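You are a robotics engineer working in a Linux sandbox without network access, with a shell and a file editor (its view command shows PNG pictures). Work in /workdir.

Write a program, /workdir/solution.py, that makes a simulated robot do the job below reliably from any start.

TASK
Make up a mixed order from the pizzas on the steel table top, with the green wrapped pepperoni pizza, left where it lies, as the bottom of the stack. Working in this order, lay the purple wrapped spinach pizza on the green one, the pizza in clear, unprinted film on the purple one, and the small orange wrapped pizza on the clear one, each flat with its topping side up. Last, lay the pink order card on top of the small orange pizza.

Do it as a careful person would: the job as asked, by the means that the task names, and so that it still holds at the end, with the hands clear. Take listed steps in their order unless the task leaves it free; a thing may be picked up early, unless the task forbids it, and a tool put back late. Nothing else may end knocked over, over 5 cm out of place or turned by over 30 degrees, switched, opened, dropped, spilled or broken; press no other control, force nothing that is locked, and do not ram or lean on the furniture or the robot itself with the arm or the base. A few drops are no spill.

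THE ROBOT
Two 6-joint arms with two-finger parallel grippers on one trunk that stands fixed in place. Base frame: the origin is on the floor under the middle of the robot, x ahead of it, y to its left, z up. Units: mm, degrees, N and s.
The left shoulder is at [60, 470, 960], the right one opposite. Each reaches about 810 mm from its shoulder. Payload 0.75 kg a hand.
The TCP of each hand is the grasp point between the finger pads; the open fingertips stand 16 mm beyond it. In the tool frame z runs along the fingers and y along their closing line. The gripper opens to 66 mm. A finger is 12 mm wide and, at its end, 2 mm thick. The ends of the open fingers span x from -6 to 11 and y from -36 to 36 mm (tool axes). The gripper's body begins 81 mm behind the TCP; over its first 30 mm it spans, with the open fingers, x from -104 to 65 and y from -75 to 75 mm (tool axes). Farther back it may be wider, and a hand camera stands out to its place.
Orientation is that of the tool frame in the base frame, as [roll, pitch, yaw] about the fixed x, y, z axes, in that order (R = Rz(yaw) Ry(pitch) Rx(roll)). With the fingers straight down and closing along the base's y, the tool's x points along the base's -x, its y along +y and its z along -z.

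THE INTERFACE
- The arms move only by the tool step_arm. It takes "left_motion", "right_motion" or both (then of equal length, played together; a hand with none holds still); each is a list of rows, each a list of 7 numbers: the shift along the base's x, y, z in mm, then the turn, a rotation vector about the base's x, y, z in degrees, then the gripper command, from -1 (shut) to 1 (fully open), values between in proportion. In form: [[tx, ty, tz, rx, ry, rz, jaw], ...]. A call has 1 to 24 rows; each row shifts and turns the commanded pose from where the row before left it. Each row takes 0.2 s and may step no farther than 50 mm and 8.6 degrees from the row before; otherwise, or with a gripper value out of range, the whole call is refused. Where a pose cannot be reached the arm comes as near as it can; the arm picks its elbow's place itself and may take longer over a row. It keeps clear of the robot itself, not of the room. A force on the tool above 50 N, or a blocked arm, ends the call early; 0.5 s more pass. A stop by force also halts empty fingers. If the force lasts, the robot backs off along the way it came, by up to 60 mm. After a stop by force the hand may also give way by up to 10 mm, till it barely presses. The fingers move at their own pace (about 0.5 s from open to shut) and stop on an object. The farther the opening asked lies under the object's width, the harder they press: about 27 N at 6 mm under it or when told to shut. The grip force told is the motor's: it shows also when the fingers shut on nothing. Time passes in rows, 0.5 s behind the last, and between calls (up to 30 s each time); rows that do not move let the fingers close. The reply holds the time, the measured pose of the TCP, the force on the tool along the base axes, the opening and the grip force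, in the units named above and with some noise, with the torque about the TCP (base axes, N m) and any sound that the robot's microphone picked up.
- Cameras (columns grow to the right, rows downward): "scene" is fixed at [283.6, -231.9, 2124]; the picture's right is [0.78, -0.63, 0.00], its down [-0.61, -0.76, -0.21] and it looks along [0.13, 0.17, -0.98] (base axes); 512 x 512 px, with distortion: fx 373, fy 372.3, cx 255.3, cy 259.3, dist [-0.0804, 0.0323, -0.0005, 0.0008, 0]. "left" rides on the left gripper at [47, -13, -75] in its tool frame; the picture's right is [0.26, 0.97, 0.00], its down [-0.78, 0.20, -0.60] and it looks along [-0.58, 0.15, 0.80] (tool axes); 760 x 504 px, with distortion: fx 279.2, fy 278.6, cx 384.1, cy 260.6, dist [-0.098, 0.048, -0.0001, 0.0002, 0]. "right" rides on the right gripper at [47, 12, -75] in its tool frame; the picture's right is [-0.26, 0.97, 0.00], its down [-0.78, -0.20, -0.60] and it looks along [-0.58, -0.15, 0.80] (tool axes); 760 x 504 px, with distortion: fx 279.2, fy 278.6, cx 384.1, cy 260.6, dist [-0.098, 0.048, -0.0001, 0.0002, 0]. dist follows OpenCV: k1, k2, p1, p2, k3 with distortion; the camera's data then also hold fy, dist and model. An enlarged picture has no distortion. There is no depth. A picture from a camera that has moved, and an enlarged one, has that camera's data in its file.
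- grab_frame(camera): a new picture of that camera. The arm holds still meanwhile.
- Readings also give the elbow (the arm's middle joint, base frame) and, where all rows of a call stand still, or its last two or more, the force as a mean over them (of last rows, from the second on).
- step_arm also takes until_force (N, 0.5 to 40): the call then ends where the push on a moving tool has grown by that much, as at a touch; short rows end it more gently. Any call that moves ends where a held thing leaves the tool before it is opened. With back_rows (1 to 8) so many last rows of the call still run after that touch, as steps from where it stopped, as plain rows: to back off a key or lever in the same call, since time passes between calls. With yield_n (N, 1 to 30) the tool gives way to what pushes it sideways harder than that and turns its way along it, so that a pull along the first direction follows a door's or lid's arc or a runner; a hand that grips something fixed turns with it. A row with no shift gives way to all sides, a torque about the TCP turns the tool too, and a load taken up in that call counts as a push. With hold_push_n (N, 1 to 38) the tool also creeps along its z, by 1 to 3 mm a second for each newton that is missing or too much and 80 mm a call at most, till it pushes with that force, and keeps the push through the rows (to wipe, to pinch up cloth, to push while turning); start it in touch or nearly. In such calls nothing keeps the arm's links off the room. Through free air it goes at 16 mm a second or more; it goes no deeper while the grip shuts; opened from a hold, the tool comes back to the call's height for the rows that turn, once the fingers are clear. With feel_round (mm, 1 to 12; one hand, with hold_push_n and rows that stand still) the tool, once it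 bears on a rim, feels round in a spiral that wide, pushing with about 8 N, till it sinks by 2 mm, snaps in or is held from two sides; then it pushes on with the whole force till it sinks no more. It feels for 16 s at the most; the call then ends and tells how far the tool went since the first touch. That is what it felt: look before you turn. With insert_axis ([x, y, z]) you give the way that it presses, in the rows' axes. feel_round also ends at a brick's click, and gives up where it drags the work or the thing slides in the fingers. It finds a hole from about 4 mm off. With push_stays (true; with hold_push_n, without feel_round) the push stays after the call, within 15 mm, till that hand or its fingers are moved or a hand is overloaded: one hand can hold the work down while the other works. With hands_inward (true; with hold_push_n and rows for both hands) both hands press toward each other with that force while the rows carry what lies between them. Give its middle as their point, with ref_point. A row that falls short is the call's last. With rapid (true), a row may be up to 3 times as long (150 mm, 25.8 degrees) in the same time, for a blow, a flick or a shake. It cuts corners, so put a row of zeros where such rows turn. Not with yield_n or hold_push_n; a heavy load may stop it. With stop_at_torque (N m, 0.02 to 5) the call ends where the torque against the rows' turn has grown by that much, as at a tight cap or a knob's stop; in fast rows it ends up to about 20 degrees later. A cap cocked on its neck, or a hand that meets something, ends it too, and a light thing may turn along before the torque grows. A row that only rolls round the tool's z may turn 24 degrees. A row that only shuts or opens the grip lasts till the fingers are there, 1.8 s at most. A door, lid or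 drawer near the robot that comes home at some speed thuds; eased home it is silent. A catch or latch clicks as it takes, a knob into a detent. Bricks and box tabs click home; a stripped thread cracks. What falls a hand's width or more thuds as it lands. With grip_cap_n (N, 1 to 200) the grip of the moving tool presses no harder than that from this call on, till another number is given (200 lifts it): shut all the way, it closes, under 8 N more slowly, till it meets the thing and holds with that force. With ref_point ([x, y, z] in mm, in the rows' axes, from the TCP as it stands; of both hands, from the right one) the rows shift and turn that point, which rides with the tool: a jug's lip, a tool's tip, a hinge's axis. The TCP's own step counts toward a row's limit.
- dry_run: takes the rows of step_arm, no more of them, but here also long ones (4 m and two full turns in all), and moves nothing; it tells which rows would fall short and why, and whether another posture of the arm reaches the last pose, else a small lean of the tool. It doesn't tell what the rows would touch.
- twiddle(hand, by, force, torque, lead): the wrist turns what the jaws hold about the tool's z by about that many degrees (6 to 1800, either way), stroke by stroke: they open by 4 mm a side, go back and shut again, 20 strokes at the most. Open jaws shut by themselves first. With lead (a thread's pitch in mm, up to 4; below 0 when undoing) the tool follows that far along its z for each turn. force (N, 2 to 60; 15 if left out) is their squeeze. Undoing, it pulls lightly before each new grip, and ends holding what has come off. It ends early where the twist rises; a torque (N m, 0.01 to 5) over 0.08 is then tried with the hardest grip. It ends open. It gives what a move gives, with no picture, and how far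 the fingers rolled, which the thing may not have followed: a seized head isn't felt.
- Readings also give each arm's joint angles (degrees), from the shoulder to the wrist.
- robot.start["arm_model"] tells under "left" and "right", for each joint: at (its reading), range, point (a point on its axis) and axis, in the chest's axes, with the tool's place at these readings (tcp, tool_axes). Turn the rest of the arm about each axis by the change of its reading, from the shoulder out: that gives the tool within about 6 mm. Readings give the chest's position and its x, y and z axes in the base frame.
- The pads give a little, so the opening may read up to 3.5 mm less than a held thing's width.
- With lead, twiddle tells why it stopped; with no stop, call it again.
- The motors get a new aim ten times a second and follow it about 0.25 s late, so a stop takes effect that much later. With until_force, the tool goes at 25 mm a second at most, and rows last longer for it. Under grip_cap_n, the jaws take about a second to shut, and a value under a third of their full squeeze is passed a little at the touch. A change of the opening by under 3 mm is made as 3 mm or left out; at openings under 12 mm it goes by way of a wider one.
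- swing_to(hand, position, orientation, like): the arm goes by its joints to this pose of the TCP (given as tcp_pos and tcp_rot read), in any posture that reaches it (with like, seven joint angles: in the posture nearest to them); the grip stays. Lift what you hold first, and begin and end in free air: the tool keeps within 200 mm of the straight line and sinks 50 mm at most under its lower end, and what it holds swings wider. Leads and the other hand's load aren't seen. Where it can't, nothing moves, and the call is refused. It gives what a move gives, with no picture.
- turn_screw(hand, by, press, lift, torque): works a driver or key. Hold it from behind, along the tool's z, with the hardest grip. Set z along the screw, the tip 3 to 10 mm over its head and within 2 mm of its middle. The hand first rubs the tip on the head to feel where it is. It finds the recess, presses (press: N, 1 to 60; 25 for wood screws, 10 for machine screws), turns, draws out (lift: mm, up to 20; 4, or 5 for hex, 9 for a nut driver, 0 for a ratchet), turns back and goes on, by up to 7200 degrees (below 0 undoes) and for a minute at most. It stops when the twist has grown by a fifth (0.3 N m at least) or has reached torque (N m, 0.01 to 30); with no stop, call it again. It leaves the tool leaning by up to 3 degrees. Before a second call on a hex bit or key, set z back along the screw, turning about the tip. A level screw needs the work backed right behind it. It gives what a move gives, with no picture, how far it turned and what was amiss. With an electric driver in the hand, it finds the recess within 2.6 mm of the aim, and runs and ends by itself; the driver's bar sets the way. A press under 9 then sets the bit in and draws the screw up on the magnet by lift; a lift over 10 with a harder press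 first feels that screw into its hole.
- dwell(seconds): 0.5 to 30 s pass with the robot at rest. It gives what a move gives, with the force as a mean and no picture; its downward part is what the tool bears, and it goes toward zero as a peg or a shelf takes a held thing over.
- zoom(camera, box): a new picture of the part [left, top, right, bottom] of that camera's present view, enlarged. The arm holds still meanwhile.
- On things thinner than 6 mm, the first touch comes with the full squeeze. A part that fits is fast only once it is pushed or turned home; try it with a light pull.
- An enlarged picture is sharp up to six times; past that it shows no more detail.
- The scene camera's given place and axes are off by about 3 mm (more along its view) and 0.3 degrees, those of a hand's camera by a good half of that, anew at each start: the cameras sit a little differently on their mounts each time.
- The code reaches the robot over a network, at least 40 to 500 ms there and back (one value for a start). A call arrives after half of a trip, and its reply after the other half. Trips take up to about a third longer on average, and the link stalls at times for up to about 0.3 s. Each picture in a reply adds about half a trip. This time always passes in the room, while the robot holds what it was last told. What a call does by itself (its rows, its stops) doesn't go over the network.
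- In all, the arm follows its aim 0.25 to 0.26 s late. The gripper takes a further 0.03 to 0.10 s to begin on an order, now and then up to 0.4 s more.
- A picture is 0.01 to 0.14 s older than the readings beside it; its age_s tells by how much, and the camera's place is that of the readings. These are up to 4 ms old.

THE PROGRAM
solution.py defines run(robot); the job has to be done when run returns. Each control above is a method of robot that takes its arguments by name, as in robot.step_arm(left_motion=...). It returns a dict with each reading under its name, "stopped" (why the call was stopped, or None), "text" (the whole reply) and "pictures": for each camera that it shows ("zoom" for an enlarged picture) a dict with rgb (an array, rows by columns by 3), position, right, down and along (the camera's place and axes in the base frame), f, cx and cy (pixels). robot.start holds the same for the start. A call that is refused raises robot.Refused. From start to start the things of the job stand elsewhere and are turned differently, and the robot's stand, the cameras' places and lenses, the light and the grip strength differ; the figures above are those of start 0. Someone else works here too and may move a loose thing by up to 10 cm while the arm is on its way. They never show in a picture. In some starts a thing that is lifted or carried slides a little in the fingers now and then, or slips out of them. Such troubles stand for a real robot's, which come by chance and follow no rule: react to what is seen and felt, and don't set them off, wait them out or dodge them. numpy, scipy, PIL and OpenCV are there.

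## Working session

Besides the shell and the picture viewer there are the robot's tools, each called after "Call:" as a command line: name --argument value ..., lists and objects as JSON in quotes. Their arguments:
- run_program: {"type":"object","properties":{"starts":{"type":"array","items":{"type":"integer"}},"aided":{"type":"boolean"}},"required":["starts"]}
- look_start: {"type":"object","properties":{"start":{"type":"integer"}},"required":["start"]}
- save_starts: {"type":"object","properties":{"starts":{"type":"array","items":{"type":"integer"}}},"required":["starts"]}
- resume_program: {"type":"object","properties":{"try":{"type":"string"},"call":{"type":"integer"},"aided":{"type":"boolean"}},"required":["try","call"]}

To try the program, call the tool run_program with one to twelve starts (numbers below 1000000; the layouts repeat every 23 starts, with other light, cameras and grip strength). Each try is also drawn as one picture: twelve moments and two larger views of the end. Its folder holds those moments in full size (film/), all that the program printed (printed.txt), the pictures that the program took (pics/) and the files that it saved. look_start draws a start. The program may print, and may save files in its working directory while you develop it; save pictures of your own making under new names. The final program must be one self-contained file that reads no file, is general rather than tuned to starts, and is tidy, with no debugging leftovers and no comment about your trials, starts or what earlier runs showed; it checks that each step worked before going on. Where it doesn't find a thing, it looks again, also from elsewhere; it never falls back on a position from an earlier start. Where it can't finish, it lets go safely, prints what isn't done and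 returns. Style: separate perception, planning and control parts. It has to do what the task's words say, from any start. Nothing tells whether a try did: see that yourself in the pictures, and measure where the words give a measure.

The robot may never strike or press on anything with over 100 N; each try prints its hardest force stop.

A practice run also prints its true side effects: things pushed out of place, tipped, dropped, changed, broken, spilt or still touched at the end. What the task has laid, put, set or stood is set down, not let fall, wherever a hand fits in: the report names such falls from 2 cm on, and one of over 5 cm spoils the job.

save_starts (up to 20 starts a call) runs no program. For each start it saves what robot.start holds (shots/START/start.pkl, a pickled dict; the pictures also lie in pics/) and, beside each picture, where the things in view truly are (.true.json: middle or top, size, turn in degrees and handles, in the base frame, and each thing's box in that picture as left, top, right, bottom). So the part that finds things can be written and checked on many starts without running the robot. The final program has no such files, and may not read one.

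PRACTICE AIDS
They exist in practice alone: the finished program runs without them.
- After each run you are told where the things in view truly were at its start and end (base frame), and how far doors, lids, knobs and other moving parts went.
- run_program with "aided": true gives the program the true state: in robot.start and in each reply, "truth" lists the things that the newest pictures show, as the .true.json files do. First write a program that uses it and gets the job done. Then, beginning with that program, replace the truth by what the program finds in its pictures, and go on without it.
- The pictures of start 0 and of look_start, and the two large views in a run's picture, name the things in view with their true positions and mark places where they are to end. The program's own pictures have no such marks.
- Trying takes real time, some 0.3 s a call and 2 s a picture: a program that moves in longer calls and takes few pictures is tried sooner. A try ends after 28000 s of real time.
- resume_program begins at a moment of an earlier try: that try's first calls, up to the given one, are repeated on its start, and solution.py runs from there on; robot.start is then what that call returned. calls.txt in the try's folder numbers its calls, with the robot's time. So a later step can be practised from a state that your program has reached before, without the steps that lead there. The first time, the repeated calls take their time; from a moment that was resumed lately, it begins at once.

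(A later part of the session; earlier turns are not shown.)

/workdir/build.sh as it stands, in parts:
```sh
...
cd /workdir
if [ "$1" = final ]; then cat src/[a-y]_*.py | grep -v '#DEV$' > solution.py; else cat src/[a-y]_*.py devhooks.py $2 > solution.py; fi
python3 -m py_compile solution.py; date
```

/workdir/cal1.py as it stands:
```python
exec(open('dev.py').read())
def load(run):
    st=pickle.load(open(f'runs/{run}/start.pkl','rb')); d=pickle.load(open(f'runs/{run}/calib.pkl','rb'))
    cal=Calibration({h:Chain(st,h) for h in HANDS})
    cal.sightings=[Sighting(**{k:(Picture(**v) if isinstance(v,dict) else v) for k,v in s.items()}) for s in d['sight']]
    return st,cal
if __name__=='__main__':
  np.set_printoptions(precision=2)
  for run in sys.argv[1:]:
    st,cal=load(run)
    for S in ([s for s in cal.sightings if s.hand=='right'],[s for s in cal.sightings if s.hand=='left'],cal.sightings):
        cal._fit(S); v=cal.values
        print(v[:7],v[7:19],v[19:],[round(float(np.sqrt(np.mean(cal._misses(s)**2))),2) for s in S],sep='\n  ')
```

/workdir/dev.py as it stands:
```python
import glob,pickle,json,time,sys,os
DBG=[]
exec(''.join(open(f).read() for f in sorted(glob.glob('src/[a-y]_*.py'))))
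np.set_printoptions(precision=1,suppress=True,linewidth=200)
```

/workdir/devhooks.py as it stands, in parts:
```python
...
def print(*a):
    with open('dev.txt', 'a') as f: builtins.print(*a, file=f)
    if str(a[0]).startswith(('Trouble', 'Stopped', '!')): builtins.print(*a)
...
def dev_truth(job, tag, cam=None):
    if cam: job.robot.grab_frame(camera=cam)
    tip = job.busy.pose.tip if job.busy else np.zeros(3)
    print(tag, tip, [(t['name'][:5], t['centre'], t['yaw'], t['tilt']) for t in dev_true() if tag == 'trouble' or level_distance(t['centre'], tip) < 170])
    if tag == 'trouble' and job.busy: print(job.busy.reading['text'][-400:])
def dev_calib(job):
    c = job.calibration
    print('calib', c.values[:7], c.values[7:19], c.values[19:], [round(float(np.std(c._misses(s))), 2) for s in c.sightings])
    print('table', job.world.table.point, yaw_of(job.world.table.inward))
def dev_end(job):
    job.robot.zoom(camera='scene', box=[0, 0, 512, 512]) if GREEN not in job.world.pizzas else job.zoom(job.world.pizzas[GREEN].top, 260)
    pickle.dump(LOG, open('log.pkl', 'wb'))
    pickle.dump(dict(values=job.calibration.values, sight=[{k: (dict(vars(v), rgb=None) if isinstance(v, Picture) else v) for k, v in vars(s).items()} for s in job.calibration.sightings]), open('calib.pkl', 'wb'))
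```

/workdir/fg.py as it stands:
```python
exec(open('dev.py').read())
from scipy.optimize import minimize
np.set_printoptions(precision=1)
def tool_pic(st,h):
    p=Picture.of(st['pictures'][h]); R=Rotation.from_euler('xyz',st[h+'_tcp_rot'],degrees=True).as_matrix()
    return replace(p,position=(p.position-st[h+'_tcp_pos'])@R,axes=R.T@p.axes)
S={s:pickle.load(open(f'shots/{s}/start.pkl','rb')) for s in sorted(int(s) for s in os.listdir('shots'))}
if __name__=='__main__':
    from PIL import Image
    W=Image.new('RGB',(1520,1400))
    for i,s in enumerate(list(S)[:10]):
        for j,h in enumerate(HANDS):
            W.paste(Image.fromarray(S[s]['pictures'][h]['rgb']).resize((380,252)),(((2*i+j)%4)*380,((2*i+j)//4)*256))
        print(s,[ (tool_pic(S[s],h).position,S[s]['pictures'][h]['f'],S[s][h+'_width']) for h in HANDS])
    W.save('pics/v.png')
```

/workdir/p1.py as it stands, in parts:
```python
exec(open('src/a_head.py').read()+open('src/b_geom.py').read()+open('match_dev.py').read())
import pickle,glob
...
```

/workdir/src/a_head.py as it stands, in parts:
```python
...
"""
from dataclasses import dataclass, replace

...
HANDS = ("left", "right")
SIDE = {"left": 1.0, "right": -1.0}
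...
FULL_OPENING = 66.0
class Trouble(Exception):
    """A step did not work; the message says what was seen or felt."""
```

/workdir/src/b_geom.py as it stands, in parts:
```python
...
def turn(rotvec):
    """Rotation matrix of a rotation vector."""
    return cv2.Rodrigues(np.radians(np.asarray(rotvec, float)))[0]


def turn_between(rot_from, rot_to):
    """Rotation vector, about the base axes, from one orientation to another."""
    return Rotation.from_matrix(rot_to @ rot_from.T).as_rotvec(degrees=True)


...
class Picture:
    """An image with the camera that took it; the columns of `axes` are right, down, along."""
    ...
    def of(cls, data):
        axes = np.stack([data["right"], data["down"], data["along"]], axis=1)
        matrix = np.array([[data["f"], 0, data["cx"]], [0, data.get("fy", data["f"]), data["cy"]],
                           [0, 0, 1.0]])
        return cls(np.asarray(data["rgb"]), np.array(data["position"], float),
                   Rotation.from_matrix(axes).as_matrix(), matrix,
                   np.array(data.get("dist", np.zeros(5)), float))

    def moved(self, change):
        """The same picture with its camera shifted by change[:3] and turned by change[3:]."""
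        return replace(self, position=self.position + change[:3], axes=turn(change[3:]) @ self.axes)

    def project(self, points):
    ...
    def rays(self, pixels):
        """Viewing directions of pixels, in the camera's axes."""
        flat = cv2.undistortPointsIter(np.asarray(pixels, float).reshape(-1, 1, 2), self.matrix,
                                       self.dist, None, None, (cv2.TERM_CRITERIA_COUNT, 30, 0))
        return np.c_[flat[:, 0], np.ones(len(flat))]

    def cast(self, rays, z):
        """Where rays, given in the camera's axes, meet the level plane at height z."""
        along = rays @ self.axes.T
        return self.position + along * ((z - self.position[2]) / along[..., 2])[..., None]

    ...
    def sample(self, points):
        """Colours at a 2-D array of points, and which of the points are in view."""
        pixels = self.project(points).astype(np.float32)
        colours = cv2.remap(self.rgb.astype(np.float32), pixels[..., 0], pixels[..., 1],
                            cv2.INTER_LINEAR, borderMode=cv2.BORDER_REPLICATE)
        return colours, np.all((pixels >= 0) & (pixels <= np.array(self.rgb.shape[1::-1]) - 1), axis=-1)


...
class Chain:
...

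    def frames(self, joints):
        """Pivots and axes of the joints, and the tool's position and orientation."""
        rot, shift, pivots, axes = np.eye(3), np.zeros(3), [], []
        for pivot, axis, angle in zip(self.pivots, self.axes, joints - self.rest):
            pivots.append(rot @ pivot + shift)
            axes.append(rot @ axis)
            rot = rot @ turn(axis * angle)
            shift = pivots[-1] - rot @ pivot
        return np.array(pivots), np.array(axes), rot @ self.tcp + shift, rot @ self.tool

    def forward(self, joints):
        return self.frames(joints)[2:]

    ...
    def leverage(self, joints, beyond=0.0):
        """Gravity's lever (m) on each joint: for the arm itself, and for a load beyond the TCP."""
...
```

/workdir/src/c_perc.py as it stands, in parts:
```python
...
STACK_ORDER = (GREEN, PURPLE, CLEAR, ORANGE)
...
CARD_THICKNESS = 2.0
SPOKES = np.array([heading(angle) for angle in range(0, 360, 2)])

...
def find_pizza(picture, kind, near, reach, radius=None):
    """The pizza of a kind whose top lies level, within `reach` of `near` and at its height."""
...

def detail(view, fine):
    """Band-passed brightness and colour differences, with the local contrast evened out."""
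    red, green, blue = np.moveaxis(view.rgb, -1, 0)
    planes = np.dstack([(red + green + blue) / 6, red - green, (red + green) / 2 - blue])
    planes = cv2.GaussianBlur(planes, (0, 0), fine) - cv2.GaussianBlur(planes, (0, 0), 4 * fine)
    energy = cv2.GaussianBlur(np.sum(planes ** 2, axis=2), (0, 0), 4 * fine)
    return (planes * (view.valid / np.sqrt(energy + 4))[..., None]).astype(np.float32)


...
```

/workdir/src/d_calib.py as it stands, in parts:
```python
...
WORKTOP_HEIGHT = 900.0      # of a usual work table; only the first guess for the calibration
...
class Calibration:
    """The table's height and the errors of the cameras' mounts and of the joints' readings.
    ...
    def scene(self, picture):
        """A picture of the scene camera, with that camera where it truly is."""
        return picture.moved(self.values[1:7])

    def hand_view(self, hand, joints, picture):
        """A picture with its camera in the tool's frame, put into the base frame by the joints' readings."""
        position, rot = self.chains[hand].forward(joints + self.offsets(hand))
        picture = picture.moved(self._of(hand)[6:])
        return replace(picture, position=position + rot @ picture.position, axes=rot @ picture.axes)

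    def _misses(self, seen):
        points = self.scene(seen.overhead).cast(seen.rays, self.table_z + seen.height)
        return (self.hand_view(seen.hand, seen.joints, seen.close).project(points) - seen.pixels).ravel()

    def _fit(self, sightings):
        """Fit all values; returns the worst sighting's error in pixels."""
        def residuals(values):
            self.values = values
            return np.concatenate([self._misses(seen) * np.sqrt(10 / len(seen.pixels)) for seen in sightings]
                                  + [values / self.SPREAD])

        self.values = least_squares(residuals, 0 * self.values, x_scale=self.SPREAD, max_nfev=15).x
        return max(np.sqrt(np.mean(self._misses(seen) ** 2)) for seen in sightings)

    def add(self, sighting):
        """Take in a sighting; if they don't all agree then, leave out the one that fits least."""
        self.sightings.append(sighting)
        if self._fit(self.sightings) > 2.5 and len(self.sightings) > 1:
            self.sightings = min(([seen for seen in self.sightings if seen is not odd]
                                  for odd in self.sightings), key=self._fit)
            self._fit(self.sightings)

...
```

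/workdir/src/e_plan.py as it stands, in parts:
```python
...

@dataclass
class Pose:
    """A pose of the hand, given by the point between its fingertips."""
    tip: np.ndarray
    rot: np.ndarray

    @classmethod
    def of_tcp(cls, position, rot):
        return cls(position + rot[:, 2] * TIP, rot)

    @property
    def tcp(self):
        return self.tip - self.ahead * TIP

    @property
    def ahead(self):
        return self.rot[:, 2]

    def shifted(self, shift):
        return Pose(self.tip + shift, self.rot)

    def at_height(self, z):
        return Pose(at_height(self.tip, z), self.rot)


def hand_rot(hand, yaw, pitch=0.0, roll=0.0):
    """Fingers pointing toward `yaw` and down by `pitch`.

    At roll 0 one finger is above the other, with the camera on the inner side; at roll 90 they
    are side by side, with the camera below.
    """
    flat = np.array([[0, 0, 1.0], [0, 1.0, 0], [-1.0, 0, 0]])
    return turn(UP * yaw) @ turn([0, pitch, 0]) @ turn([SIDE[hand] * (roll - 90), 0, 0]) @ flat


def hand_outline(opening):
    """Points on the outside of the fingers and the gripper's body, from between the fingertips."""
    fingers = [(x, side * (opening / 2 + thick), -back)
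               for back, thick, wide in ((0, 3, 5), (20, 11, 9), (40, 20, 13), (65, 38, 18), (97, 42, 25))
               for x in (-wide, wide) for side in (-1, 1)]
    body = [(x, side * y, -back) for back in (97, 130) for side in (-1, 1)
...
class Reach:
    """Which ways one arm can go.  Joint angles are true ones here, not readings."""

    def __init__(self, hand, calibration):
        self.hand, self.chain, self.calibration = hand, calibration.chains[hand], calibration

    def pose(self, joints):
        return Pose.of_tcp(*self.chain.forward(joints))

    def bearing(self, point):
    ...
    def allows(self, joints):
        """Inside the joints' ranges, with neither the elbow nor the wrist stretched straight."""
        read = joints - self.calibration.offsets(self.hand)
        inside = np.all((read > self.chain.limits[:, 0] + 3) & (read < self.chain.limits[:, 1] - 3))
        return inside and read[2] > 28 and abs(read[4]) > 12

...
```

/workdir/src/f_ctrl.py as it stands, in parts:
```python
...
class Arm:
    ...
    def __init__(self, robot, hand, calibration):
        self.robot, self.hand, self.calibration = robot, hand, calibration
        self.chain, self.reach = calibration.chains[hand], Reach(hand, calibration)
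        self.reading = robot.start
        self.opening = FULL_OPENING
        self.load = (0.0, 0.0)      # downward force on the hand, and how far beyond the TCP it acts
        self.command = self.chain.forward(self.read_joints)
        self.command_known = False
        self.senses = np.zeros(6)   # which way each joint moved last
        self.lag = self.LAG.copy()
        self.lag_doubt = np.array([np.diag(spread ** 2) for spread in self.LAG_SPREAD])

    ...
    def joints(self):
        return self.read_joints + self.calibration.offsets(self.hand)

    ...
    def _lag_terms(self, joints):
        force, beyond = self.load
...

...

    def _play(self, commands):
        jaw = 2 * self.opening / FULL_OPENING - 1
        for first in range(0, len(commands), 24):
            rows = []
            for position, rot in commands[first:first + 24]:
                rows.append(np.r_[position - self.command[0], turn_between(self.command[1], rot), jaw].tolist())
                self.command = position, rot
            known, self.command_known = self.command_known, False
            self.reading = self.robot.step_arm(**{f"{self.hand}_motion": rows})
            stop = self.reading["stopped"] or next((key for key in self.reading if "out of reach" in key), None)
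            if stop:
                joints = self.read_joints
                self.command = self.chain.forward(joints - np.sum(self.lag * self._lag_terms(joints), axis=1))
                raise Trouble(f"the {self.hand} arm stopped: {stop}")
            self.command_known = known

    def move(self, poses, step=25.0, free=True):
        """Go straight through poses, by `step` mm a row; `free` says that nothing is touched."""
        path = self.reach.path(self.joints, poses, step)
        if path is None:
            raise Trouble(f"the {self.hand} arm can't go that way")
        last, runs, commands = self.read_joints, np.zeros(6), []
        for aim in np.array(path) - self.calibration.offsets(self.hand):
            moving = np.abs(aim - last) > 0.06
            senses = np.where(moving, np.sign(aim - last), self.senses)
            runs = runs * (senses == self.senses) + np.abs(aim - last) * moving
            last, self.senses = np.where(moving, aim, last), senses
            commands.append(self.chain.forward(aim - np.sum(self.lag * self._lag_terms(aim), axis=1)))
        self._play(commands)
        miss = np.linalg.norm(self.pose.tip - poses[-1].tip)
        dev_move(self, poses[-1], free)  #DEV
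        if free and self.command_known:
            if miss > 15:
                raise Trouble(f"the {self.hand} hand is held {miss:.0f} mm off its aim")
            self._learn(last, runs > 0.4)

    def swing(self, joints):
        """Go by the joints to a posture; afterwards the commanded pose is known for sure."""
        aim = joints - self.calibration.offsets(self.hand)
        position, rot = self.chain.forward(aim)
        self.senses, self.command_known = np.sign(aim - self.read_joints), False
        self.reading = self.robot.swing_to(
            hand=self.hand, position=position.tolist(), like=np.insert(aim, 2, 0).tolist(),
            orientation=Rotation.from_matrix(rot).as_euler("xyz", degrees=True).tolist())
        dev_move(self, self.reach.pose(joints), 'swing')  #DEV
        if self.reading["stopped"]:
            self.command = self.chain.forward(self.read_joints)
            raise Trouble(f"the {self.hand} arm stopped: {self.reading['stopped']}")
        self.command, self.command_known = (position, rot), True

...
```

View /workdir/pics/v.png

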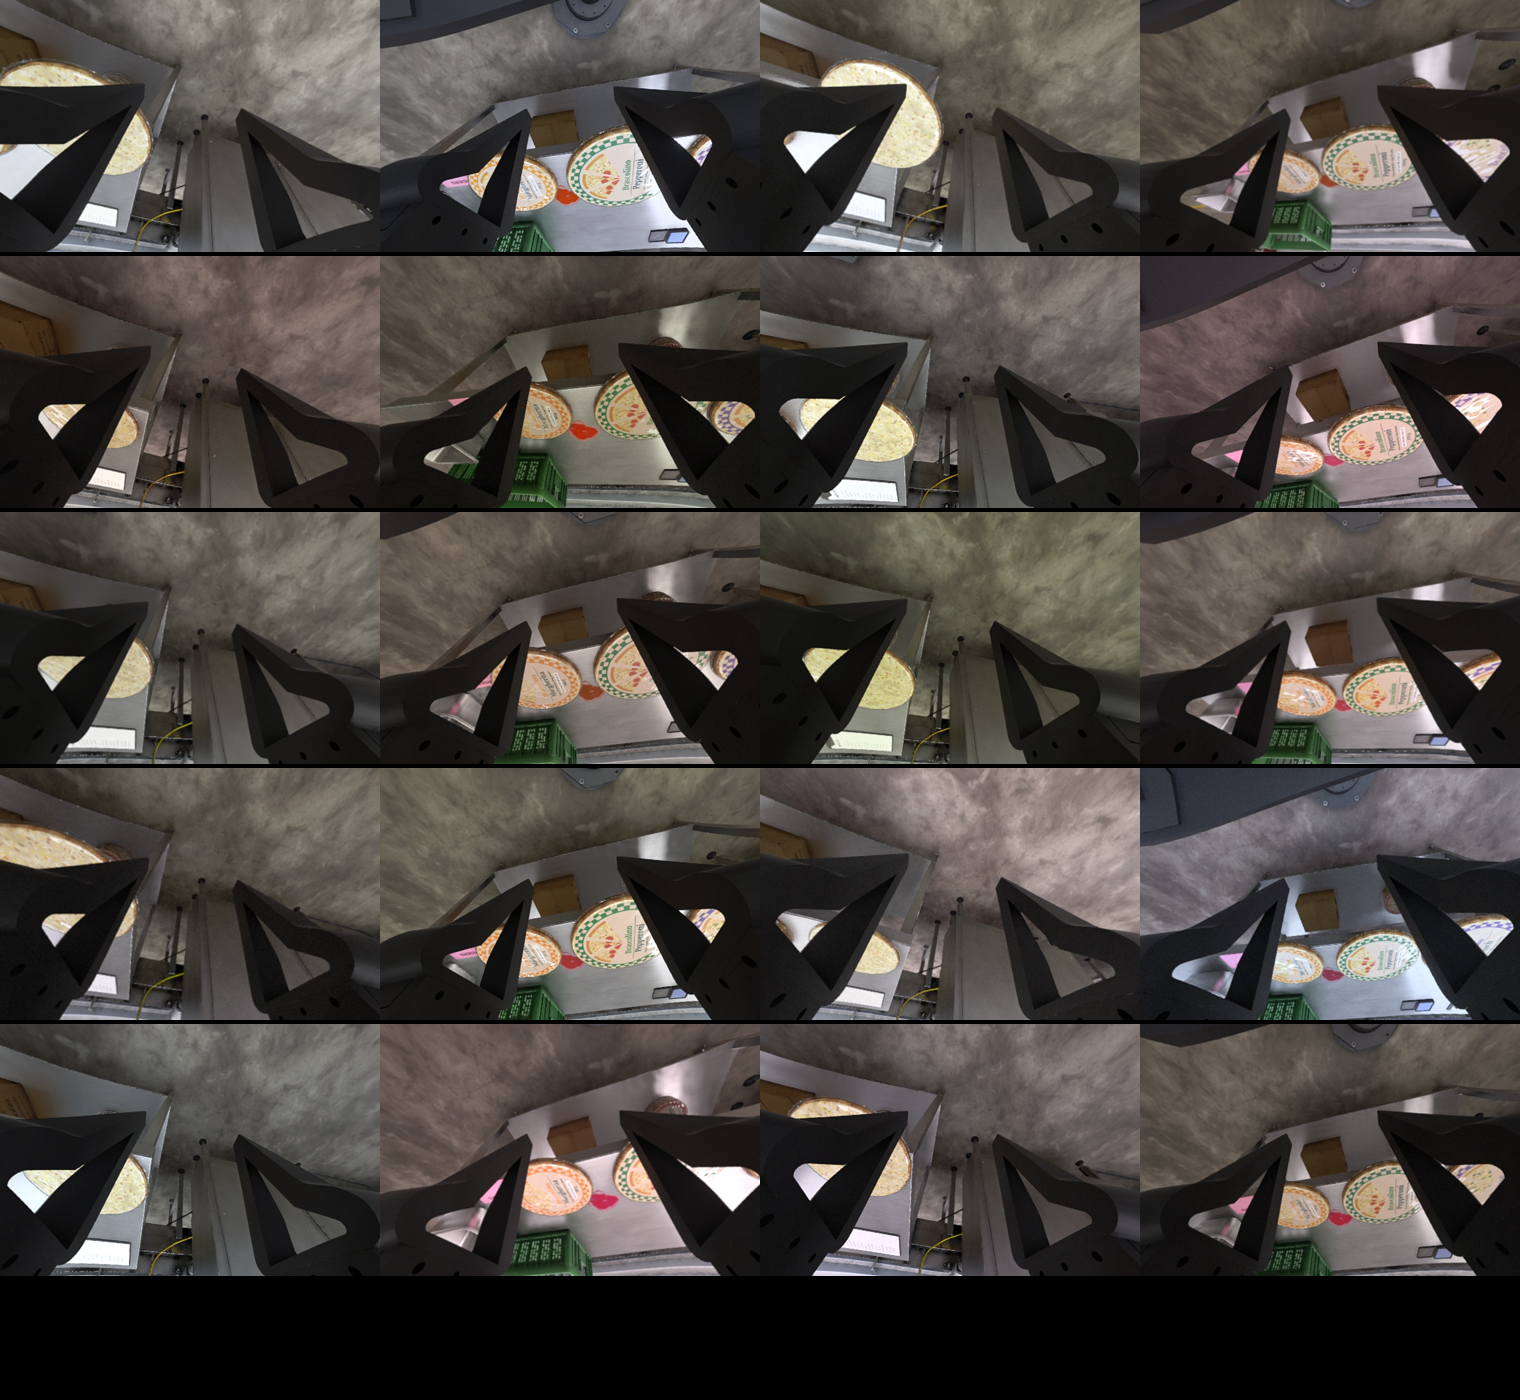

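```bash
cd /workdir && cat > fg2.py <<'E'
__name__='x'; exec(open('fg.py').read())
p0=tool_pic(S[0],'right').moved(np.array([2,1,-4,0,0,0.]))
def bp(px,y):
    r=p0.rays([px])[0]@p0.axes.T; return p0.position+r*(y-p0.position[1])/r[1]
V=np.array([[bp((200,270),-47),bp((293,218),-35),bp((303,235),-33),bp((272,430),-33)],[bp((585,417),33),bp((470,202),33),bp((468,173),35),bp((600,183),45)]])
print(V)
def pts(V,h,n=(14,3,14)):
    P=[];D=[]
    for f in V:
        for a,b,k in zip(f,f[1:],n):
            t=(np.arange(k)+1)/(k+1); P+=list(a+(b-a)*t[:,None]); D+=[(b-a)/np.linalg.norm(b-a)]*k
    m=np.array([1,-SIDE[h],1]); return np.array(P)*m,np.array(D)*m*(-SIDE[h])
def nrm(pic,P,D):
    px=pic.project(P); d=pic.project(P+D*.1)-px; d/=np.linalg.norm(d,axis=1)[:,None]; return px,np.c_[d[:,1],-d[:,0]]
def fit(pic,h,V):
    g=np.log(pic.rgb.mean(2)+10); P,D=pts(V,h); _,N=nrm(pic,P,D)
    best=np.zeros(3)
    for blur,step,span in((3,1.,(7,7,14)),(1.2,.2,(6,6,8))):
        sl=np.dstack([ndimage.gaussian_filter(g,blur,order=o) for o in((0,1),(1,0))])*blur
        sl=(sl/(np.linalg.norm(sl,axis=2,keepdims=True)+.1))
        sh=best+((np.indices(2*np.array(span)+1).reshape(3,-1).T-span)*step)@pic.axes.T
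        px=pic.project(P-sh[:,None])
        sc=sum(ndimage.map_coordinates(sl[...,i],[px[...,1],px[...,0]],order=1)*N[:,i] for i in(0,1)).mean(1)
        best=sh[sc.argmax()]
    return best,sc.max()
PI=[(tool_pic(S[s],h),h) for s in S for h in HANDS]
for it in range(3):
    obs=[];sh=[]
    for pic,h in PI:
        b,sc=fit(pic,h,V); sh.append(np.r_[b,0,0,0]); P,D=pts(V,h); px,N=nrm(pic.moved(sh[-1]),P,D)
        t=np.arange(-7,7.1,.25); q=px[:,None]+N[:,None]*t[:,None]
        g=ndimage.map_coordinates(pic.rgb.mean(2),[q[...,1],q[...,0]],order=1); d=ndimage.gaussian_filter1d(g,3,axis=1,order=1)
        obs.append((px+N*t[d.argmax(1)][:,None],N,d.max(1)>.8))
        if it==2: print(h,b@pic.axes,round(sc,2),end='; ')
    def res(x):
        W=x[:24].reshape(2,4,3); c=x[24:].reshape(-1,6); r=[]
        for (pic,h),(o,N,ok),ci in zip(PI,obs,c):
            e=((pic.moved(ci).project(pts(W,h)[0])-o)*N).sum(1)*ok; r+=[e/np.sqrt(1+e*e/1)*2,ci[:3]@pic.axes/[1.7,1.7,3.5],ci[3:]/.2]
        r+=[((W-V)/5).ravel(),(W[:,1:3,2].ravel()-16)/1,[(W[0,2,1]+33)/.3,(W[0,3,1]+33)/.3,(W[1,0,1]-33)/.3,(W[1,1,1]-33)/.3]]
        return np.concatenate(r)
    f=least_squares(res,np.r_[V.ravel(),np.ravel(sh)],max_nfev=12); V=f.x[:24].reshape(2,4,3); print(V.round(1).tolist(),f.cost)
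c=f.x[24:].reshape(-1,6); print(c[::2].mean(0),c[1::2].mean(0),c.std(0)); print(c[:2],c[6:8])
E
time python3 fg2.py
```

```text
[[[ 15.8 -47.  -21.4]
  [  6.3 -35.   20. ]
  [ -0.7 -33.   17.1]
  [-17.9 -33.  -50.5]]

 [[ -3.7  33.  -60.6]
  [ -1.1  33.   12.8]
  [  6.5  35.   21. ]
  [ 22.5  45.  -35.5]]]
[[[17.7, -43.4, -23.0], [8.5, -33.0, 15.8], [-1.7, -32.9, 15.8], [-16.8, -33.3, -52.5]], [[-10.3, 33.4, -61.5], [-1.7, 32.7, 15.8], [8.9, 32.7, 15.5], [22.4, 44.7, -35.9]]] 269.82652503622637
[[[18.5, -42.3, -24.5], [8.5, -32.9, 15.6], [-1.8, -33.0, 15.7], [-17.2, -33.2, -55.6]], [[-11.8, 33.6, -64.8], [-1.8, 32.6, 15.9], [9.0, 32.5, 15.1], [21.7, 45.3, -34.8]]] 261.15768766494216
left [-0.6 -0.   7.2] 0.68; right [-0.   0.8 -3.4] 0.74; left [0.2 2.6 1.4] 0.69; right [-0.6  0.4  0.6] 0.61; left [-2.8 -1.6  1.8] 0.67; right [-1.6 -0.6  0.6] 0.68; left [-1.2  0.   2.8] 0.72; right [-1.4  0.2  0.4] 0.72; left [-0.6 -1.  -0. ] 0.66; right [-1.2 -0.2  1. ] 0.71; left [ 0.4  1.2 -1.8] 0.71; right [-1.2  0.4  0.4] 0.71; left [-0.6 -0.8 -0.2] 0.67; right [-1.8 -0.8 -2.6] 0.75; left [-2.   0.2  3.6] 0.69; right [ 0.4 -1.   3. ] 0.67; left [-0.8 -0.6  3.2] 0.7; right [-2.2 -1.   2.4] 0.7; left [-0.4  0.6  0.8] 0.72; right [-1.6  0.   0.8] 0.74; left [-0.4 -0.2 -1.4] 0.69; right [-0.6 -1.2 -3.2] 0.7; left [0.6 1.4 0.6] 0.68; right [-0.  -2.2  5.4] 0.66; left [-0.4  0.4 -1.8] 0.67; right [-1.6  0.   1. ] 0.75; left [-2.8 -0.   1. ] 0.71; right [-0.6 -0.2  0.8] 0.7; left [-0.4 -0.6  1.4] 0.67; right [-0.6 -0.8 -2.4] 0.69; [[[18.8, -41.9, -25.3], [8.5, -32.9, 15.5], [-1.8, -33.0, 15.7], [-17.6, -33.2, -57.8]], [[-12.0, 33.6, -66.8], [-1.9, 32.6, 16.0], [9.0, 32.5, 15.1], [21.2, 45.7, -33.6]]] 300.91739781565775
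[-1.  -0.6  0.7 -0.   0.  -0. ] [ 0.4 -1.   0.5 -0.  -0.  -0. ] [1.4 0.7 2.2 0.1 0.2 0.1]
[[-4.   0.   6.3 -0.2 -0.4 -0.2]
 [ 1.5 -0.1 -3.5 -0.3 -0.  -0. ]] [[-1.9 -0.9  2.2 -0.1 -0.1  0. ]
 [ 0.1 -1.6  0.   0.1 -0.1 -0. ]]
real	0m37.603s
user	0m40.930s
sys	0m1.047s
```

```bash
cd /workdir && cat > cal2.py <<'E'
__name__='x'; exec(open('cal1.py').read())
from PIL import Image
np.set_printoptions(precision=2)
def true_scene(run,T):
    zs=sorted(glob.glob(f'runs/{run}/pics/*_zoom.json'))[:4]; obs=[]
    for f,k,t in zip(zs,STACK_ORDER,[T[1],T[0],T[2],T[3]]):
        d=json.load(open(f)); d['rgb']=np.array(Image.open(f[:-4]+'png').convert('RGB')); pic=Picture.of(d); top=at_height(t['centre'],t['foot_top_z'][1])
        p=find_pizza(pic,k,top,40,t['size'][0]/2); obs.append((pic,(p.top-pic.position)@pic.axes,top))
    f=least_squares(lambda x:np.r_[np.concatenate([(p.moved(x).cast(r,t[2])-t)[:2]/.4 for p,r,t in obs]),x/Calibration.SPREAD[1:7]],np.zeros(6))
    return f.x
if len(sys.argv)>1:
  for run in sys.argv[1:]:
    st,cal=load(run); T=st['truth']; sc=true_scene(run,T); z=T[0]['foot_top_z'][0]; print(run,sc,z)
    cal.values[1:7]=sc; cal.values[0]=z-900
    def res(v):
        cal.values[7:]=v
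        return np.concatenate([cal._misses(s)*np.sqrt(10/len(s.pixels)) for s in cal.sightings]+[v/cal.SPREAD[7:]])
    f=least_squares(res,np.zeros(24)); res(f.x); print(f.x.reshape(2,-1))
    for s in cal.sightings:
        P=cal.scene(s.overhead).cast(s.rays,z+s.height); v=cal.hand_view(s.hand,s.joints,s.close)
        g=least_squares(lambda c:(v.moved(c).project(P)-s.pixels).ravel(),np.zeros(6))
        print(s.hand[0],s.joints.round(),'rms %.2f %.2f'%(np.std(cal._misses(s)),np.std(g.fun)),g.x, cal.chains[s.hand].leverage(s.joints)[0])
E
python3 cal2.py 007_start0 007_start5
```

```text
007_start0 [-1.24 -1.25  7.01  0.09  0.17 -0.05] 897.0
[[-0.48 -0.4   0.3   2.11 -0.75  2.   -5.5   0.56  7.27 -0.1  -0.46 -0.03]
 [-1.88 -0.14  0.15  4.22  1.53 -3.04 -0.3   2.08 -1.47  0.05  0.17 -0.02]]
r [ 30. -37. 154.  48. -31.  49.] rms 0.90 0.28 [ 0.81 -2.96 -0.17  0.85  0.11 -0.15] [0.   0.07 0.34 0.03 0.06 0.  ]
r [  50.  -14.  118.  -72.   62. -145.] rms 1.01 0.23 [ 2.37 -1.05  2.8   0.52  0.14 -0.06] [ 0.    0.29  0.32  0.07 -0.01  0.  ]
r [ 58. -12. 142.  72. -75.  -6.] rms 0.96 0.36 [ 1.54 -3.72 -1.77  0.58 -0.4   0.29] [0.   0.25 0.26 0.06 0.05 0.  ]
r [ 66.  16.  78. -63.  65. 133.] rms 0.57 0.28 [-1.57 -0.25  0.29 -0.18 -0.12  0.14] [0.   0.61 0.33 0.06 0.01 0.  ]
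r [ 66.   3. 125.  53. -57.  50.] rms 0.69 0.30 [-0.38 -1.56  1.8  -0.08  0.17 -0.13] [0.   0.44 0.3  0.04 0.06 0.  ]
r [ 72.  42.  56.  82. -41.  11.] rms 0.92 0.29 [-3.07 -0.72  1.88  0.    0.01  0.2 ] [0.   0.85 0.36 0.05 0.02 0.  ]
l [ 21. -40. 157.  52. -32.  45.] rms 0.83 0.25 [-1.45  2.36  3.86 -1.03  0.21  0.01] [ 0.    0.04  0.34  0.03  0.06 -0.  ]
l [  41.  -14.  122.  -72.   64. -145.] rms 0.89 0.22 [-0.63  2.19  4.37 -0.74 -0.42  0.42] [ 0.    0.28  0.31  0.07 -0.01  0.  ]
l [ 48. -13. 144.  74. -75.  -9.] rms 1.07 0.31 [-0.88 -0.11  3.7  -0.75 -0.09  0.21] [0.   0.24 0.25 0.06 0.06 0.  ]
l [ 61.  10.  89. -63.  68. 134.] rms 1.12 0.27 [-0.83 -0.61  1.78 -0.59  0.08  0.58] [0.   0.54 0.32 0.07 0.   0.  ]
l [ 60.  -4. 133.  59. -58.  45.] rms 0.56 0.31 [-1.77  1.52  2.83 -0.47  0.28  0.04] [ 0.    0.37  0.29  0.05  0.06 -0.  ]
l [ 76.  36.  68.  84. -57.  11.] rms 0.74 0.32 [-1.62  1.4   0.9  -0.46  0.17  0.02] [ 0.    0.78  0.34  0.06  0.02 -0.  ]
007_start5 [ 0.74 -2.24  1.31  0.16 -0.09  0.14] 908.0
[[ 0.71  0.23 -0.44 -2.18  1.14  0.07 -0.86 -1.23  3.74 -0.14 -0.22  0.01]
 [-0.27 -0.51  0.45  0.98 -0.6   2.82  0.59 -0.57 -1.6  -0.11 -0.1   0.02]]
r [ 24. -16. 140.  26. -31.  69.] rms 0.32 0.31 [-0.58 -0.99 -0.22  0.15 -0.09  0.07] [0.   0.27 0.33 0.01 0.07 0.  ]
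r [  43.    1.  103.  -71.   54. -153.] rms 0.28 0.23 [ 0.5  -1.01  0.68  0.13  0.18  0.07] [ 0.    0.46  0.33  0.06 -0.    0.  ]
r [ 46.  -1. 126.  66. -60. -12.] rms 0.41 0.34 [-0.63 -1.32  0.4   0.3  -0.07  0.13] [0.   0.41 0.29 0.05 0.05 0.  ]
r [ 63.  33.  52. -56.  68. 117.] rms 0.45 0.31 [-0.62  0.55 -1.12 -0.39 -0.15  0.15] [0.   0.76 0.33 0.06 0.02 0.  ]
r [ 60.  15. 106.  56. -46.  41.] rms 0.71 0.29 [ 0.21  1.29  0.42 -0.22 -0.07 -0.02] [0.   0.59 0.32 0.04 0.06 0.  ]
r [ 65.  48.  47.  91. -21.  -2.] rms 0.49 0.31 [-0.62  0.48 -1.33  0.14 -0.09 -0.19] [0.   0.9  0.37 0.03 0.   0.  ]
l [  5. -27. 148.  34. -30.  61.] rms 0.58 0.27 [ 1.5  -1.9   1.66  0.08  0.24  0.17] [0.   0.17 0.33 0.02 0.07 0.  ]
l [  24.   -8.  113.  -68.   57. -148.] rms 0.45 0.20 [ 0.76 -2.54  1.67  0.13  0.19  0.31] [ 0.    0.36  0.33  0.06 -0.    0.  ]
l [ 29.  -9. 138.  73. -70.  -7.] rms 0.51 0.34 [ 0.9  -2.15  0.95  0.22  0.42  0.22] [ 0.    0.3   0.27  0.06  0.05 -0.  ]
l [ 53.  10.  86. -58.  67. 134.] rms 0.48 0.32 [ 1.89 -1.58  1.3   0.23  0.39  0.14] [0.   0.54 0.33 0.06 0.01 0.  ]
l [ 53.  -5. 132.  63. -58.  45.] rms 0.42 0.31 [ 1.2  -0.7  -0.23  0.05  0.28  0.17] [0.   0.36 0.29 0.05 0.06 0.  ]
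l [ 68.  36.  65.  91. -58.  10.] rms 0.66 0.34 [ 2.62 -0.27  0.76 -0.02  0.34  0.13] [0.   0.78 0.34 0.07 0.01 0.  ]
```

```bash
cd /workdir && cat > cal3.py <<'E'
import sys; runs=sys.argv[1:]; sys.argv=sys.argv[:1]
exec(open('cal2.py').read())
for run in runs:
    st,cal=load(run); T=st['truth']; sc=true_scene(run,T); z=T[0]['foot_top_z'][0]
    for h in HANDS:
        SS=[s for s in cal.sightings if s.hand==h]; ch=cal.chains[h]; print(run,h)
        for name,on in dict(none=[],tilt=[0,1],shift=[2,3,4],flex=[5,6,7,8],both=[0,1,2,3,4],h=[9],tiltflex=[0,1,5,6,7,8],tool=[10,11],f=[12],cxy=[13,14]).items():
            sp=np.r_[cal.SPREAD[7:19],np.array([1,1,4,4,4,1,1,5,5,3,1,1,3,3,3])[on]]
            def res(v):
                e=np.zeros(15); e[on]=v[12:]; r=[]
                for s in SS:
                    q=s.joints+v[:6]; q=q+np.r_[0,e[5:9],0]*ch.leverage(q)[0]
                    p,R=ch.forward(q); B=turn([e[0],e[1],0]); p=ch.shoulder+B@(p-ch.shoulder)+e[2:5]; R=B@R@turn([e[10],e[11],0])
                    c=s.close.moved(v[6:12]); c=replace(c,position=p+R@c.position,axes=R@c.axes,matrix=c.matrix+[[e[12],0,e[13]],[0,e[12],e[14]],[0,0,0]])
                    r.append((c.project(s.overhead.moved(sc).cast(s.rays,z+s.height+e[9]))-s.pixels).ravel()*np.sqrt(10/len(s.pixels)))
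                return np.concatenate(r+[v/sp])
            f=least_squares(res,0*sp,x_scale=sp); print('  %-8s %.1f'%(name,2*f.cost),f.x[:6],f.x[6:9],f.x[12:])
E
python3 cal3.py 007_start0 007_start5
```

```text
007_start0 left
  none     164.7 [-0.48 -0.4   0.3   2.11 -0.75  2.  ] [-5.5   0.56  7.27] []
  tilt     43.6 [-0.63 -0.67  0.84  2.18 -0.83  3.15] [-5.55 -1.05  7.12] [ 0.45 -0.46]
  shift    29.4 [-0.49 -0.12  0.65  2.1  -0.89  3.25] [-3.6   0.06  5.93] [-0.22  3.    5.92]
  flex     63.9 [-0.51 -1.07  1.11  2.1  -0.82  2.97] [-4.83 -0.65  7.01] [ 0.74 -0.41 -6.68 -6.07]
  both     25.9 [-0.52 -0.17  0.7   2.13 -0.87  3.28] [-4.13 -0.44  6.43] [ 0.07 -0.26 -0.34  2.5   3.8 ]
  h        150.0 [-0.61 -0.16  0.25  2.18 -0.72  2.06] [-5.58  0.67  6.54] [-2.5]
  tiltflex 37.5 [-0.68 -0.5   0.3   2.42 -0.77  3.1 ] [-5.87 -0.79  6.38] [ 0.57 -0.44 -0.31  1.09 -2.65 -1.48]
  tool     158.1 [-0.47 -0.41  0.31  2.11 -0.75  1.93] [-5.46  0.42  7.19] [-0.17 -0.55]
  f        144.4 [-0.54 -0.36  0.24  2.11 -0.74  1.87] [-5.27  1.09  8.33] [-3.37]
  cxy      146.9 [-0.54 -0.38  0.23  2.12 -0.72  1.65] [-4.79 -1.59  4.41] [-3.89  1.46]
007_start0 right
  none     200.5 [-1.88 -0.14  0.15  4.22  1.53 -3.04] [-0.3   2.08 -1.47] []
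  tilt     187.7 [-1.98  0.8  -0.05  4.43  1.62 -2.97] [-0.63  2.24 -2.14] [ 0.48 -0.66]
  shift    58.4 [-1.14 -0.92  0.83  4.4   1.45 -2.65] [ 2.65  1.99 -2.34] [ 7.15 -6.27 -1.07]
  flex     120.5 [-1.98  0.28 -0.82  5.67  1.74 -3.25] [-0.61  1.14 -3.07] [ -0.31   1.52 -22.61  -5.72]
  both     53.0 [-1.18 -0.03  0.54  4.49  1.5  -2.74] [ 2.51  2.01 -2.5 ] [ 0.53 -0.44  6.59 -6.78 -1.32]
  h        200.3 [-1.87 -0.14  0.14  4.21  1.53 -3.07] [-0.35  2.07 -1.43] [0.31]
  tiltflex 119.3 [-2.    0.7  -0.84  5.7   1.76 -3.28] [-0.74  1.15 -3.27] [  0.24  -0.24  -0.31   1.27 -22.2   -5.7 ]
  tool     199.2 [-1.88 -0.14  0.15  4.22  1.53 -3.01] [-0.32  2.19 -1.39] [0.11 0.23]
  f        200.0 [-1.88 -0.13  0.14  4.23  1.54 -3.08] [-0.29  2.   -1.2 ] [-0.65]
  cxy      199.9 [-1.88 -0.13  0.15  4.23  1.54 -3.02] [-0.48  2.06 -1.66] [-0.31  0.64]
007_start5 left
  none     61.4 [ 0.71  0.23 -0.44 -2.18  1.14  0.07] [-0.86 -1.23  3.74] []
  tilt     52.8 [ 0.75 -0.43 -0.32 -2.29  1.1   0.12] [-0.82 -1.21  3.85] [0.22 0.53]
  shift    49.0 [ 0.58  0.42 -0.47 -2.02  1.21 -0.08] [-1.01 -0.47  2.24] [ 1.57 -1.57  2.46]
  flex     45.2 [ 0.78 -0.09  0.2  -2.02  1.08 -0.12] [-0.86 -1.12  4.91] [ 0.3  -1.87  0.02  5.22]
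  both     26.5 [ 0.54 -0.55 -0.19 -2.07  1.21  0.03] [-1.35 -0.47  1.68] [ 0.45  0.63  2.77 -2.8   2.56]
  h        52.5 [ 0.63  0.42 -0.49 -2.07  1.19  0.04] [-0.71 -0.86  2.91] [-2.51]
  tiltflex 38.7 [ 0.75 -0.17  0.14 -1.96  1.08 -0.03] [-1.07 -1.25  4.88] [ 0.21  0.06  0.07 -1.68  0.63  6.41]
  tool     58.6 [ 0.72  0.22 -0.43 -2.19  1.14  0.04] [-0.82 -1.45  3.74] [-0.28 -0.28]
  f        61.4 [ 0.71  0.23 -0.44 -2.18  1.14  0.07] [-0.86 -1.23  3.74] [-0.]
  cxy      57.3 [ 0.7   0.22 -0.44 -2.2   1.14 -0.02] [-0.36 -1.43  3.94] [-1.05 -1.54]
007_start5 right
  none     29.9 [-0.27 -0.51  0.45  0.98 -0.6   2.82] [ 0.59 -0.57 -1.6 ] []
  tilt     27.0 [-0.3   0.09  0.34  1.09 -0.55  2.82] [ 0.45 -0.54 -1.81] [ 0.32 -0.44]
  shift    26.1 [-0.31 -0.48  0.38  0.86 -0.64  2.92] [ 0.32 -0.08 -0.78] [-1.53 -0.34 -0.99]
  flex     27.0 [-0.29 -0.52  0.21  0.97 -0.57  2.87] [ 0.73 -0.51 -1.77] [-0.03  0.81  0.07 -1.  ]
  both     20.9 [-0.32  0.29  0.15  0.88 -0.64  2.85] [ 0.47 -0.21 -0.9 ] [ 0.45 -0.26 -2.26 -0.89  0.37]
  h        29.7 [-0.27 -0.52  0.43  0.96 -0.6   2.81] [ 0.53 -0.56 -1.54] [0.4]
  tiltflex 21.1 [-0.25 -0.52  0.37  1.03 -0.58  2.6 ] [ 0.98 -0.55 -1.73] [ 0.45 -0.06  0.49  0.26 -1.17  0.36]
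  tool     29.0 [-0.27 -0.51  0.45  0.98 -0.6   2.8 ] [ 0.61 -0.74 -1.64] [-0.2  -0.12]
  f        29.6 [-0.27 -0.51  0.45  0.98 -0.6   2.83] [ 0.62 -0.5  -1.79] [0.41]
  cxy      28.4 [-0.26 -0.51  0.46  0.98 -0.61  2.91] [ 0.47 -1.2  -0.82] [-1.09 -0.53]
```

```bash
cd /workdir && cat > ed.py <<'E'
def sub(f,*pairs):
    s=open('src/'+f).read()
    for a,b in zip(pairs[::2],pairs[1::2]):
        assert s.count(a)==1,(f,s.count(a),a)
        s=s.replace(a,b)
    open('src/'+f,'w').write(s)
def between(f,a,b,new):
    s=open('src/'+f).read(); i=s.index(a); j=s.index(b,i) if b else len(s)
    open('src/'+f,'w').write(s[:i]+new+s[j:])
E
python3 - <<'E'
from ed import *
sub('a_head.py','from dataclasses','from copy import copy\nfrom dataclasses')
sub('b_geom.py','''    def frames(self, joints):''','''    def corrected(self, errors):
        """This chain with offsets of its joints, a shift and a tilt of its shoulder, and a shift of its tool."""
        offsets, shift, tilt, tool_shift = np.split(errors, [6, 9, 11])
        true, tilt = copy(self), turn(np.r_[tilt, 0])
        true.rest, true.shoulder = self.rest - offsets, self.shoulder + shift
        true.pivots, true.axes = true.shoulder + (self.pivots - self.shoulder) @ tilt.T, self.axes @ tilt.T
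        true.tool = tilt @ self.tool
        true.tcp = true.shoulder + tilt @ (self.tcp - self.shoulder) + true.tool @ tool_shift
        return true

    def frames(self, joints):''')
sub('c_perc.py','''def detail(view, fine):''','''def camera_shift(picture, hand):
    """How far a hand's camera, given in the tool's frame, is off its place, by the open fingers' outline."""
    corners = FINGER_OUTLINE * [1, -SIDE[hand], 1]
    sides = np.diff(corners, axis=1).reshape(-1, 1, 3)
    points = corners[:, :-1].reshape(-1, 1, 3) + sides * np.linspace(0.1, 0.9, 10)[:, None]
    pixel_out = np.cross(sides / np.linalg.norm(sides, axis=2, keepdims=True), points - picture.position)
    pixel_out *= -SIDE[hand] / picture.matrix[0, 0]
    grid, best = (np.indices((15, 15, 29)).reshape(3, -1).T - [7, 7, 14]) @ picture.axes.T, np.zeros(3)
    for gap, step in ((4.0, 1.0), (2.0, 0.4), (0.8, 0.15)):
        shifts = best + grid * step
        inside, outside = (picture.sample((points + pixel_out * offset).reshape(-1, 3) - shifts[:, None])[0]
                           .mean(axis=2) + 10 for offset in (-gap, gap))
        best = shifts[np.tanh(2 * np.log(outside / inside)).mean(axis=1).argmax()]
    return best


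def detail(view, fine):''','''SPOKES = ''','''# The open fingers' outline as the right hand's camera sees it, in the tool's frame.
FINGER_OUTLINE = np.array([[[18.5, -42.3, -24.5], [8.5, -32.9, 15.6], [-1.8, -33.0, 15.7], [-17.2, -33.2, -55.6]],
                           [[-11.8, 33.6, -64.8], [-1.8, 32.6, 15.9], [9.0, 32.5, 15.1], [21.7, 45.3, -34.8]]])
SPOKES = ''')
between('d_calib.py','@dataclass','    def _misses','''@dataclass
class Sighting:
    """Points on a pizza's top as the scene camera and a hand's camera saw them at one time."""
    hand: str
    joints: np.ndarray
    overhead: Picture
    rays: np.ndarray
    close: Picture      # with its camera given in the tool's frame
    pixels: np.ndarray
    height: float       # of the points above the table


class Calibration:
    """The table's height, and how the cameras and the arms differ from what the robot reads.

    `values` holds the table's height, the scene camera's shift and turn, and for each hand the
    errors of its chain and its camera's turn.
    """
    SPREAD = np.r_[40, 3.5, 3.5, 7, [0.3] * 3,
                   np.tile([1.2, 1.2, 1.2, 3, 2, 3, 4, 4, 4, 0.4, 0.4, 1.5, 1.5, 1.5, 0.2, 0.2, 0.2], 2)]

    def __init__(self, nominal):
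        self.nominal = nominal
        self.sightings = []
        self.camera_shifts = {hand: [] for hand in HANDS}
        self._set(np.zeros(len(self.SPREAD)))

    def _set(self, values):
        of_hands = dict(zip(HANDS, values[7:].reshape(2, -1)))
        self.values, self.table_z = values, WORKTOP_HEIGHT + values[0]
        self.chains = {hand: self.nominal[hand].corrected(errors[:-3]) for hand, errors in of_hands.items()}
        self.mounts = {hand: np.r_[np.median(self.camera_shifts[hand] or [np.zeros(3)], axis=0), errors[-3:]]
                       for hand, errors in of_hands.items()}

    def scene(self, picture):
        """A picture of the scene camera, with that camera where it truly is."""
        return picture.moved(self.values[1:7])

    def hand_view(self, hand, joints, picture):
        """A picture with its camera in the tool's frame, put into the base frame by the joints' readings."""
        position, rot = self.chains[hand].forward(joints)
        picture = picture.moved(self.mounts[hand])
        return replace(picture, position=position + rot @ picture.position, axes=rot @ picture.axes)

''')
sub('d_calib.py','            self.values = values\n','            self._set(values)\n',
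 'self.values = least_squares(residuals, 0 * self.values, x_scale=self.SPREAD, max_nfev=15).x','self._set(least_squares(residuals, 0 * self.values, x_scale=self.SPREAD, max_nfev=15).x)',
 '        self.sightings.append(sighting)\n','        self.sightings.append(sighting)\n        self.camera_shifts[sighting.hand].append(camera_shift(sighting.close, sighting.hand))\n')
sub('e_plan.py','''Which ways one arm can go.  Joint angles are true ones here, not readings."""''','''Which ways one arm can go; poses are true ones, joint angles are as they are read."""''',
'''        self.hand, self.chain, self.calibration = hand, calibration.chains[hand], calibration
''','''        self.hand, self.calibration = hand, calibration

    @property
    def chain(self):
        return self.calibration.chains[self.hand]
''','''        read = joints - self.calibration.offsets(self.hand)
        inside = np.all((read > self.chain.limits[:, 0] + 3) & (read < self.chain.limits[:, 1] - 3))
        return inside and read[2] > 28 and abs(read[4]) > 12''','''        inside = np.all((joints > self.chain.limits[:, 0] + 3) & (joints < self.chain.limits[:, 1] - 3))
        return inside and joints[2] > 28 and abs(joints[4]) > 12''')
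between('f_ctrl.py','    @property\n    def joints','    @property\n    def pose','')
s=open('src/f_ctrl.py').read().replace('read_joints','joints'); open('src/f_ctrl.py','w').write(s)
for f in ('src/g_job.py','devhooks.py'):
    s=open(f).read().replace('read_joints','joints').replace("t['yaw'], t['tilt']","t.get('yaw'), t.get('tilt')"); open(f,'w').write(s)
sub('f_ctrl.py','''        self.robot, self.hand, self.calibration = robot, hand, calibration
        self.chain, self.reach = calibration.chains[hand], Reach(hand, calibration)''','''        self.robot, self.hand = robot, hand
        self.chain, self.reach = calibration.nominal[hand], Reach(hand, calibration)''',
'for aim in np.array(path) - self.calibration.offsets(self.hand):','for aim in path:',
'''    def swing(self, joints):''','''    def swing(self, aim):''','''        aim = joints - self.calibration.offsets(self.hand)
''','')
between('f_ctrl.py','    def _play','    def move','''    def _play(self, commands):
        """Send the arm through commanded poses, a row to each, or more where a row can't step so far."""
        rows, reached, (position, rot) = [], [], self.command
        for next_position, next_rot in commands:
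            shift, twist = next_position - position, turn_between(rot, next_rot)
            count = 1 + int(max(np.linalg.norm(shift) / 45, np.linalg.norm(twist) / 8))
            for _ in range(count):
                position, rot = position + shift / count, turn(twist / count) @ rot
                rows.append([*(np.r_[shift, twist] / count).tolist(), 2 * self.opening / FULL_OPENING - 1])
                reached.append((position, rot))
        for first in range(0, len(rows), 24):
            self.reading = self.robot.step_arm(**{f"{self.hand}_motion": rows[first:first + 24]})
            self.command = reached[first:first + 24][-1]
            stop = self.reading["stopped"] or next((key for key in self.reading if "out of reach" in key), None)
            if stop:
                lead = np.sum(self.lag * self._lag_terms(self.joints), axis=1)
                self.command, self.command_known = self.chain.forward(self.joints - lead), False
                raise Trouble(f"the {self.hand} arm stopped: {stop}")

''')
s=open('devhooks.py').read()
s=s.replace("c.values[:7], c.values[7:19], c.values[19:],","c.values[:7], c.values[7:24], c.values[24:], {h: (np.median(v, 0), np.std(v, 0)) for h, v in c.camera_shifts.items()},").replace("dict(values=job","dict(shifts=job.calibration.camera_shifts, values=job")
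open('devhooks.py','w').write(s)
E
cat > fg3.py <<'E'
__name__='x'; exec(open('fg.py').read())
t=time.time()
for s in S: print(s,[camera_shift(tool_pic(S[s],h),h)@tool_pic(S[s],h).axes for h in HANDS])
print(time.time()-t)
E
python3 fg3.py; ./build.sh
```

```text
0 [array([-0.6, -0.4,  7.8]), array([-0. ,  0.7, -3.2])]
1 [array([0.2, 2.5, 1.5]), array([-0.6, -0.2,  1.9])]
2 [array([-2.8, -1.8,  2.2]), array([-1.5, -1.2,  2. ])]
5 [array([-1.3, -0.1,  3.1]), array([-1.6,  0.1,  0.7])]
6 [array([-0.6, -1. ,  0.2]), array([-1.2, -0. ,  0.6])]
7 [array([ 0.4,  1.1, -1.6]), array([-1. ,  0.1,  1.1])]
8 [array([-0.6, -1. ,  0.2]), array([-1.9, -0.9, -2.4])]
9 [array([-2. , -0.1,  4.4]), array([ 0.3, -1. ,  2.9])]
12 [array([-0.7, -0.7,  3.8]), array([-2.1, -1. ,  2.4])]
13 [array([-0.4,  0.6,  0.6]), array([-1.6, -0.2,  1.1])]
14 [array([-0.4, -0.2, -1.5]), array([-0.6, -1.6, -2.5])]
15 [array([0.5, 1.3, 0.9]), array([-0.2, -2.1,  5.3])]
16 [array([-0.4,  0.4, -1.8]), array([-1.6, -0.1,  1.2])]
18 [array([-2.8,  0.2,  0.5]), array([-0.6, -0.6,  1.6])]
19 [array([-0.3, -0.7,  1.7]), array([-0.8, -0.9, -2.2])]
6.6927385330200195
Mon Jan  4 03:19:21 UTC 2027
```

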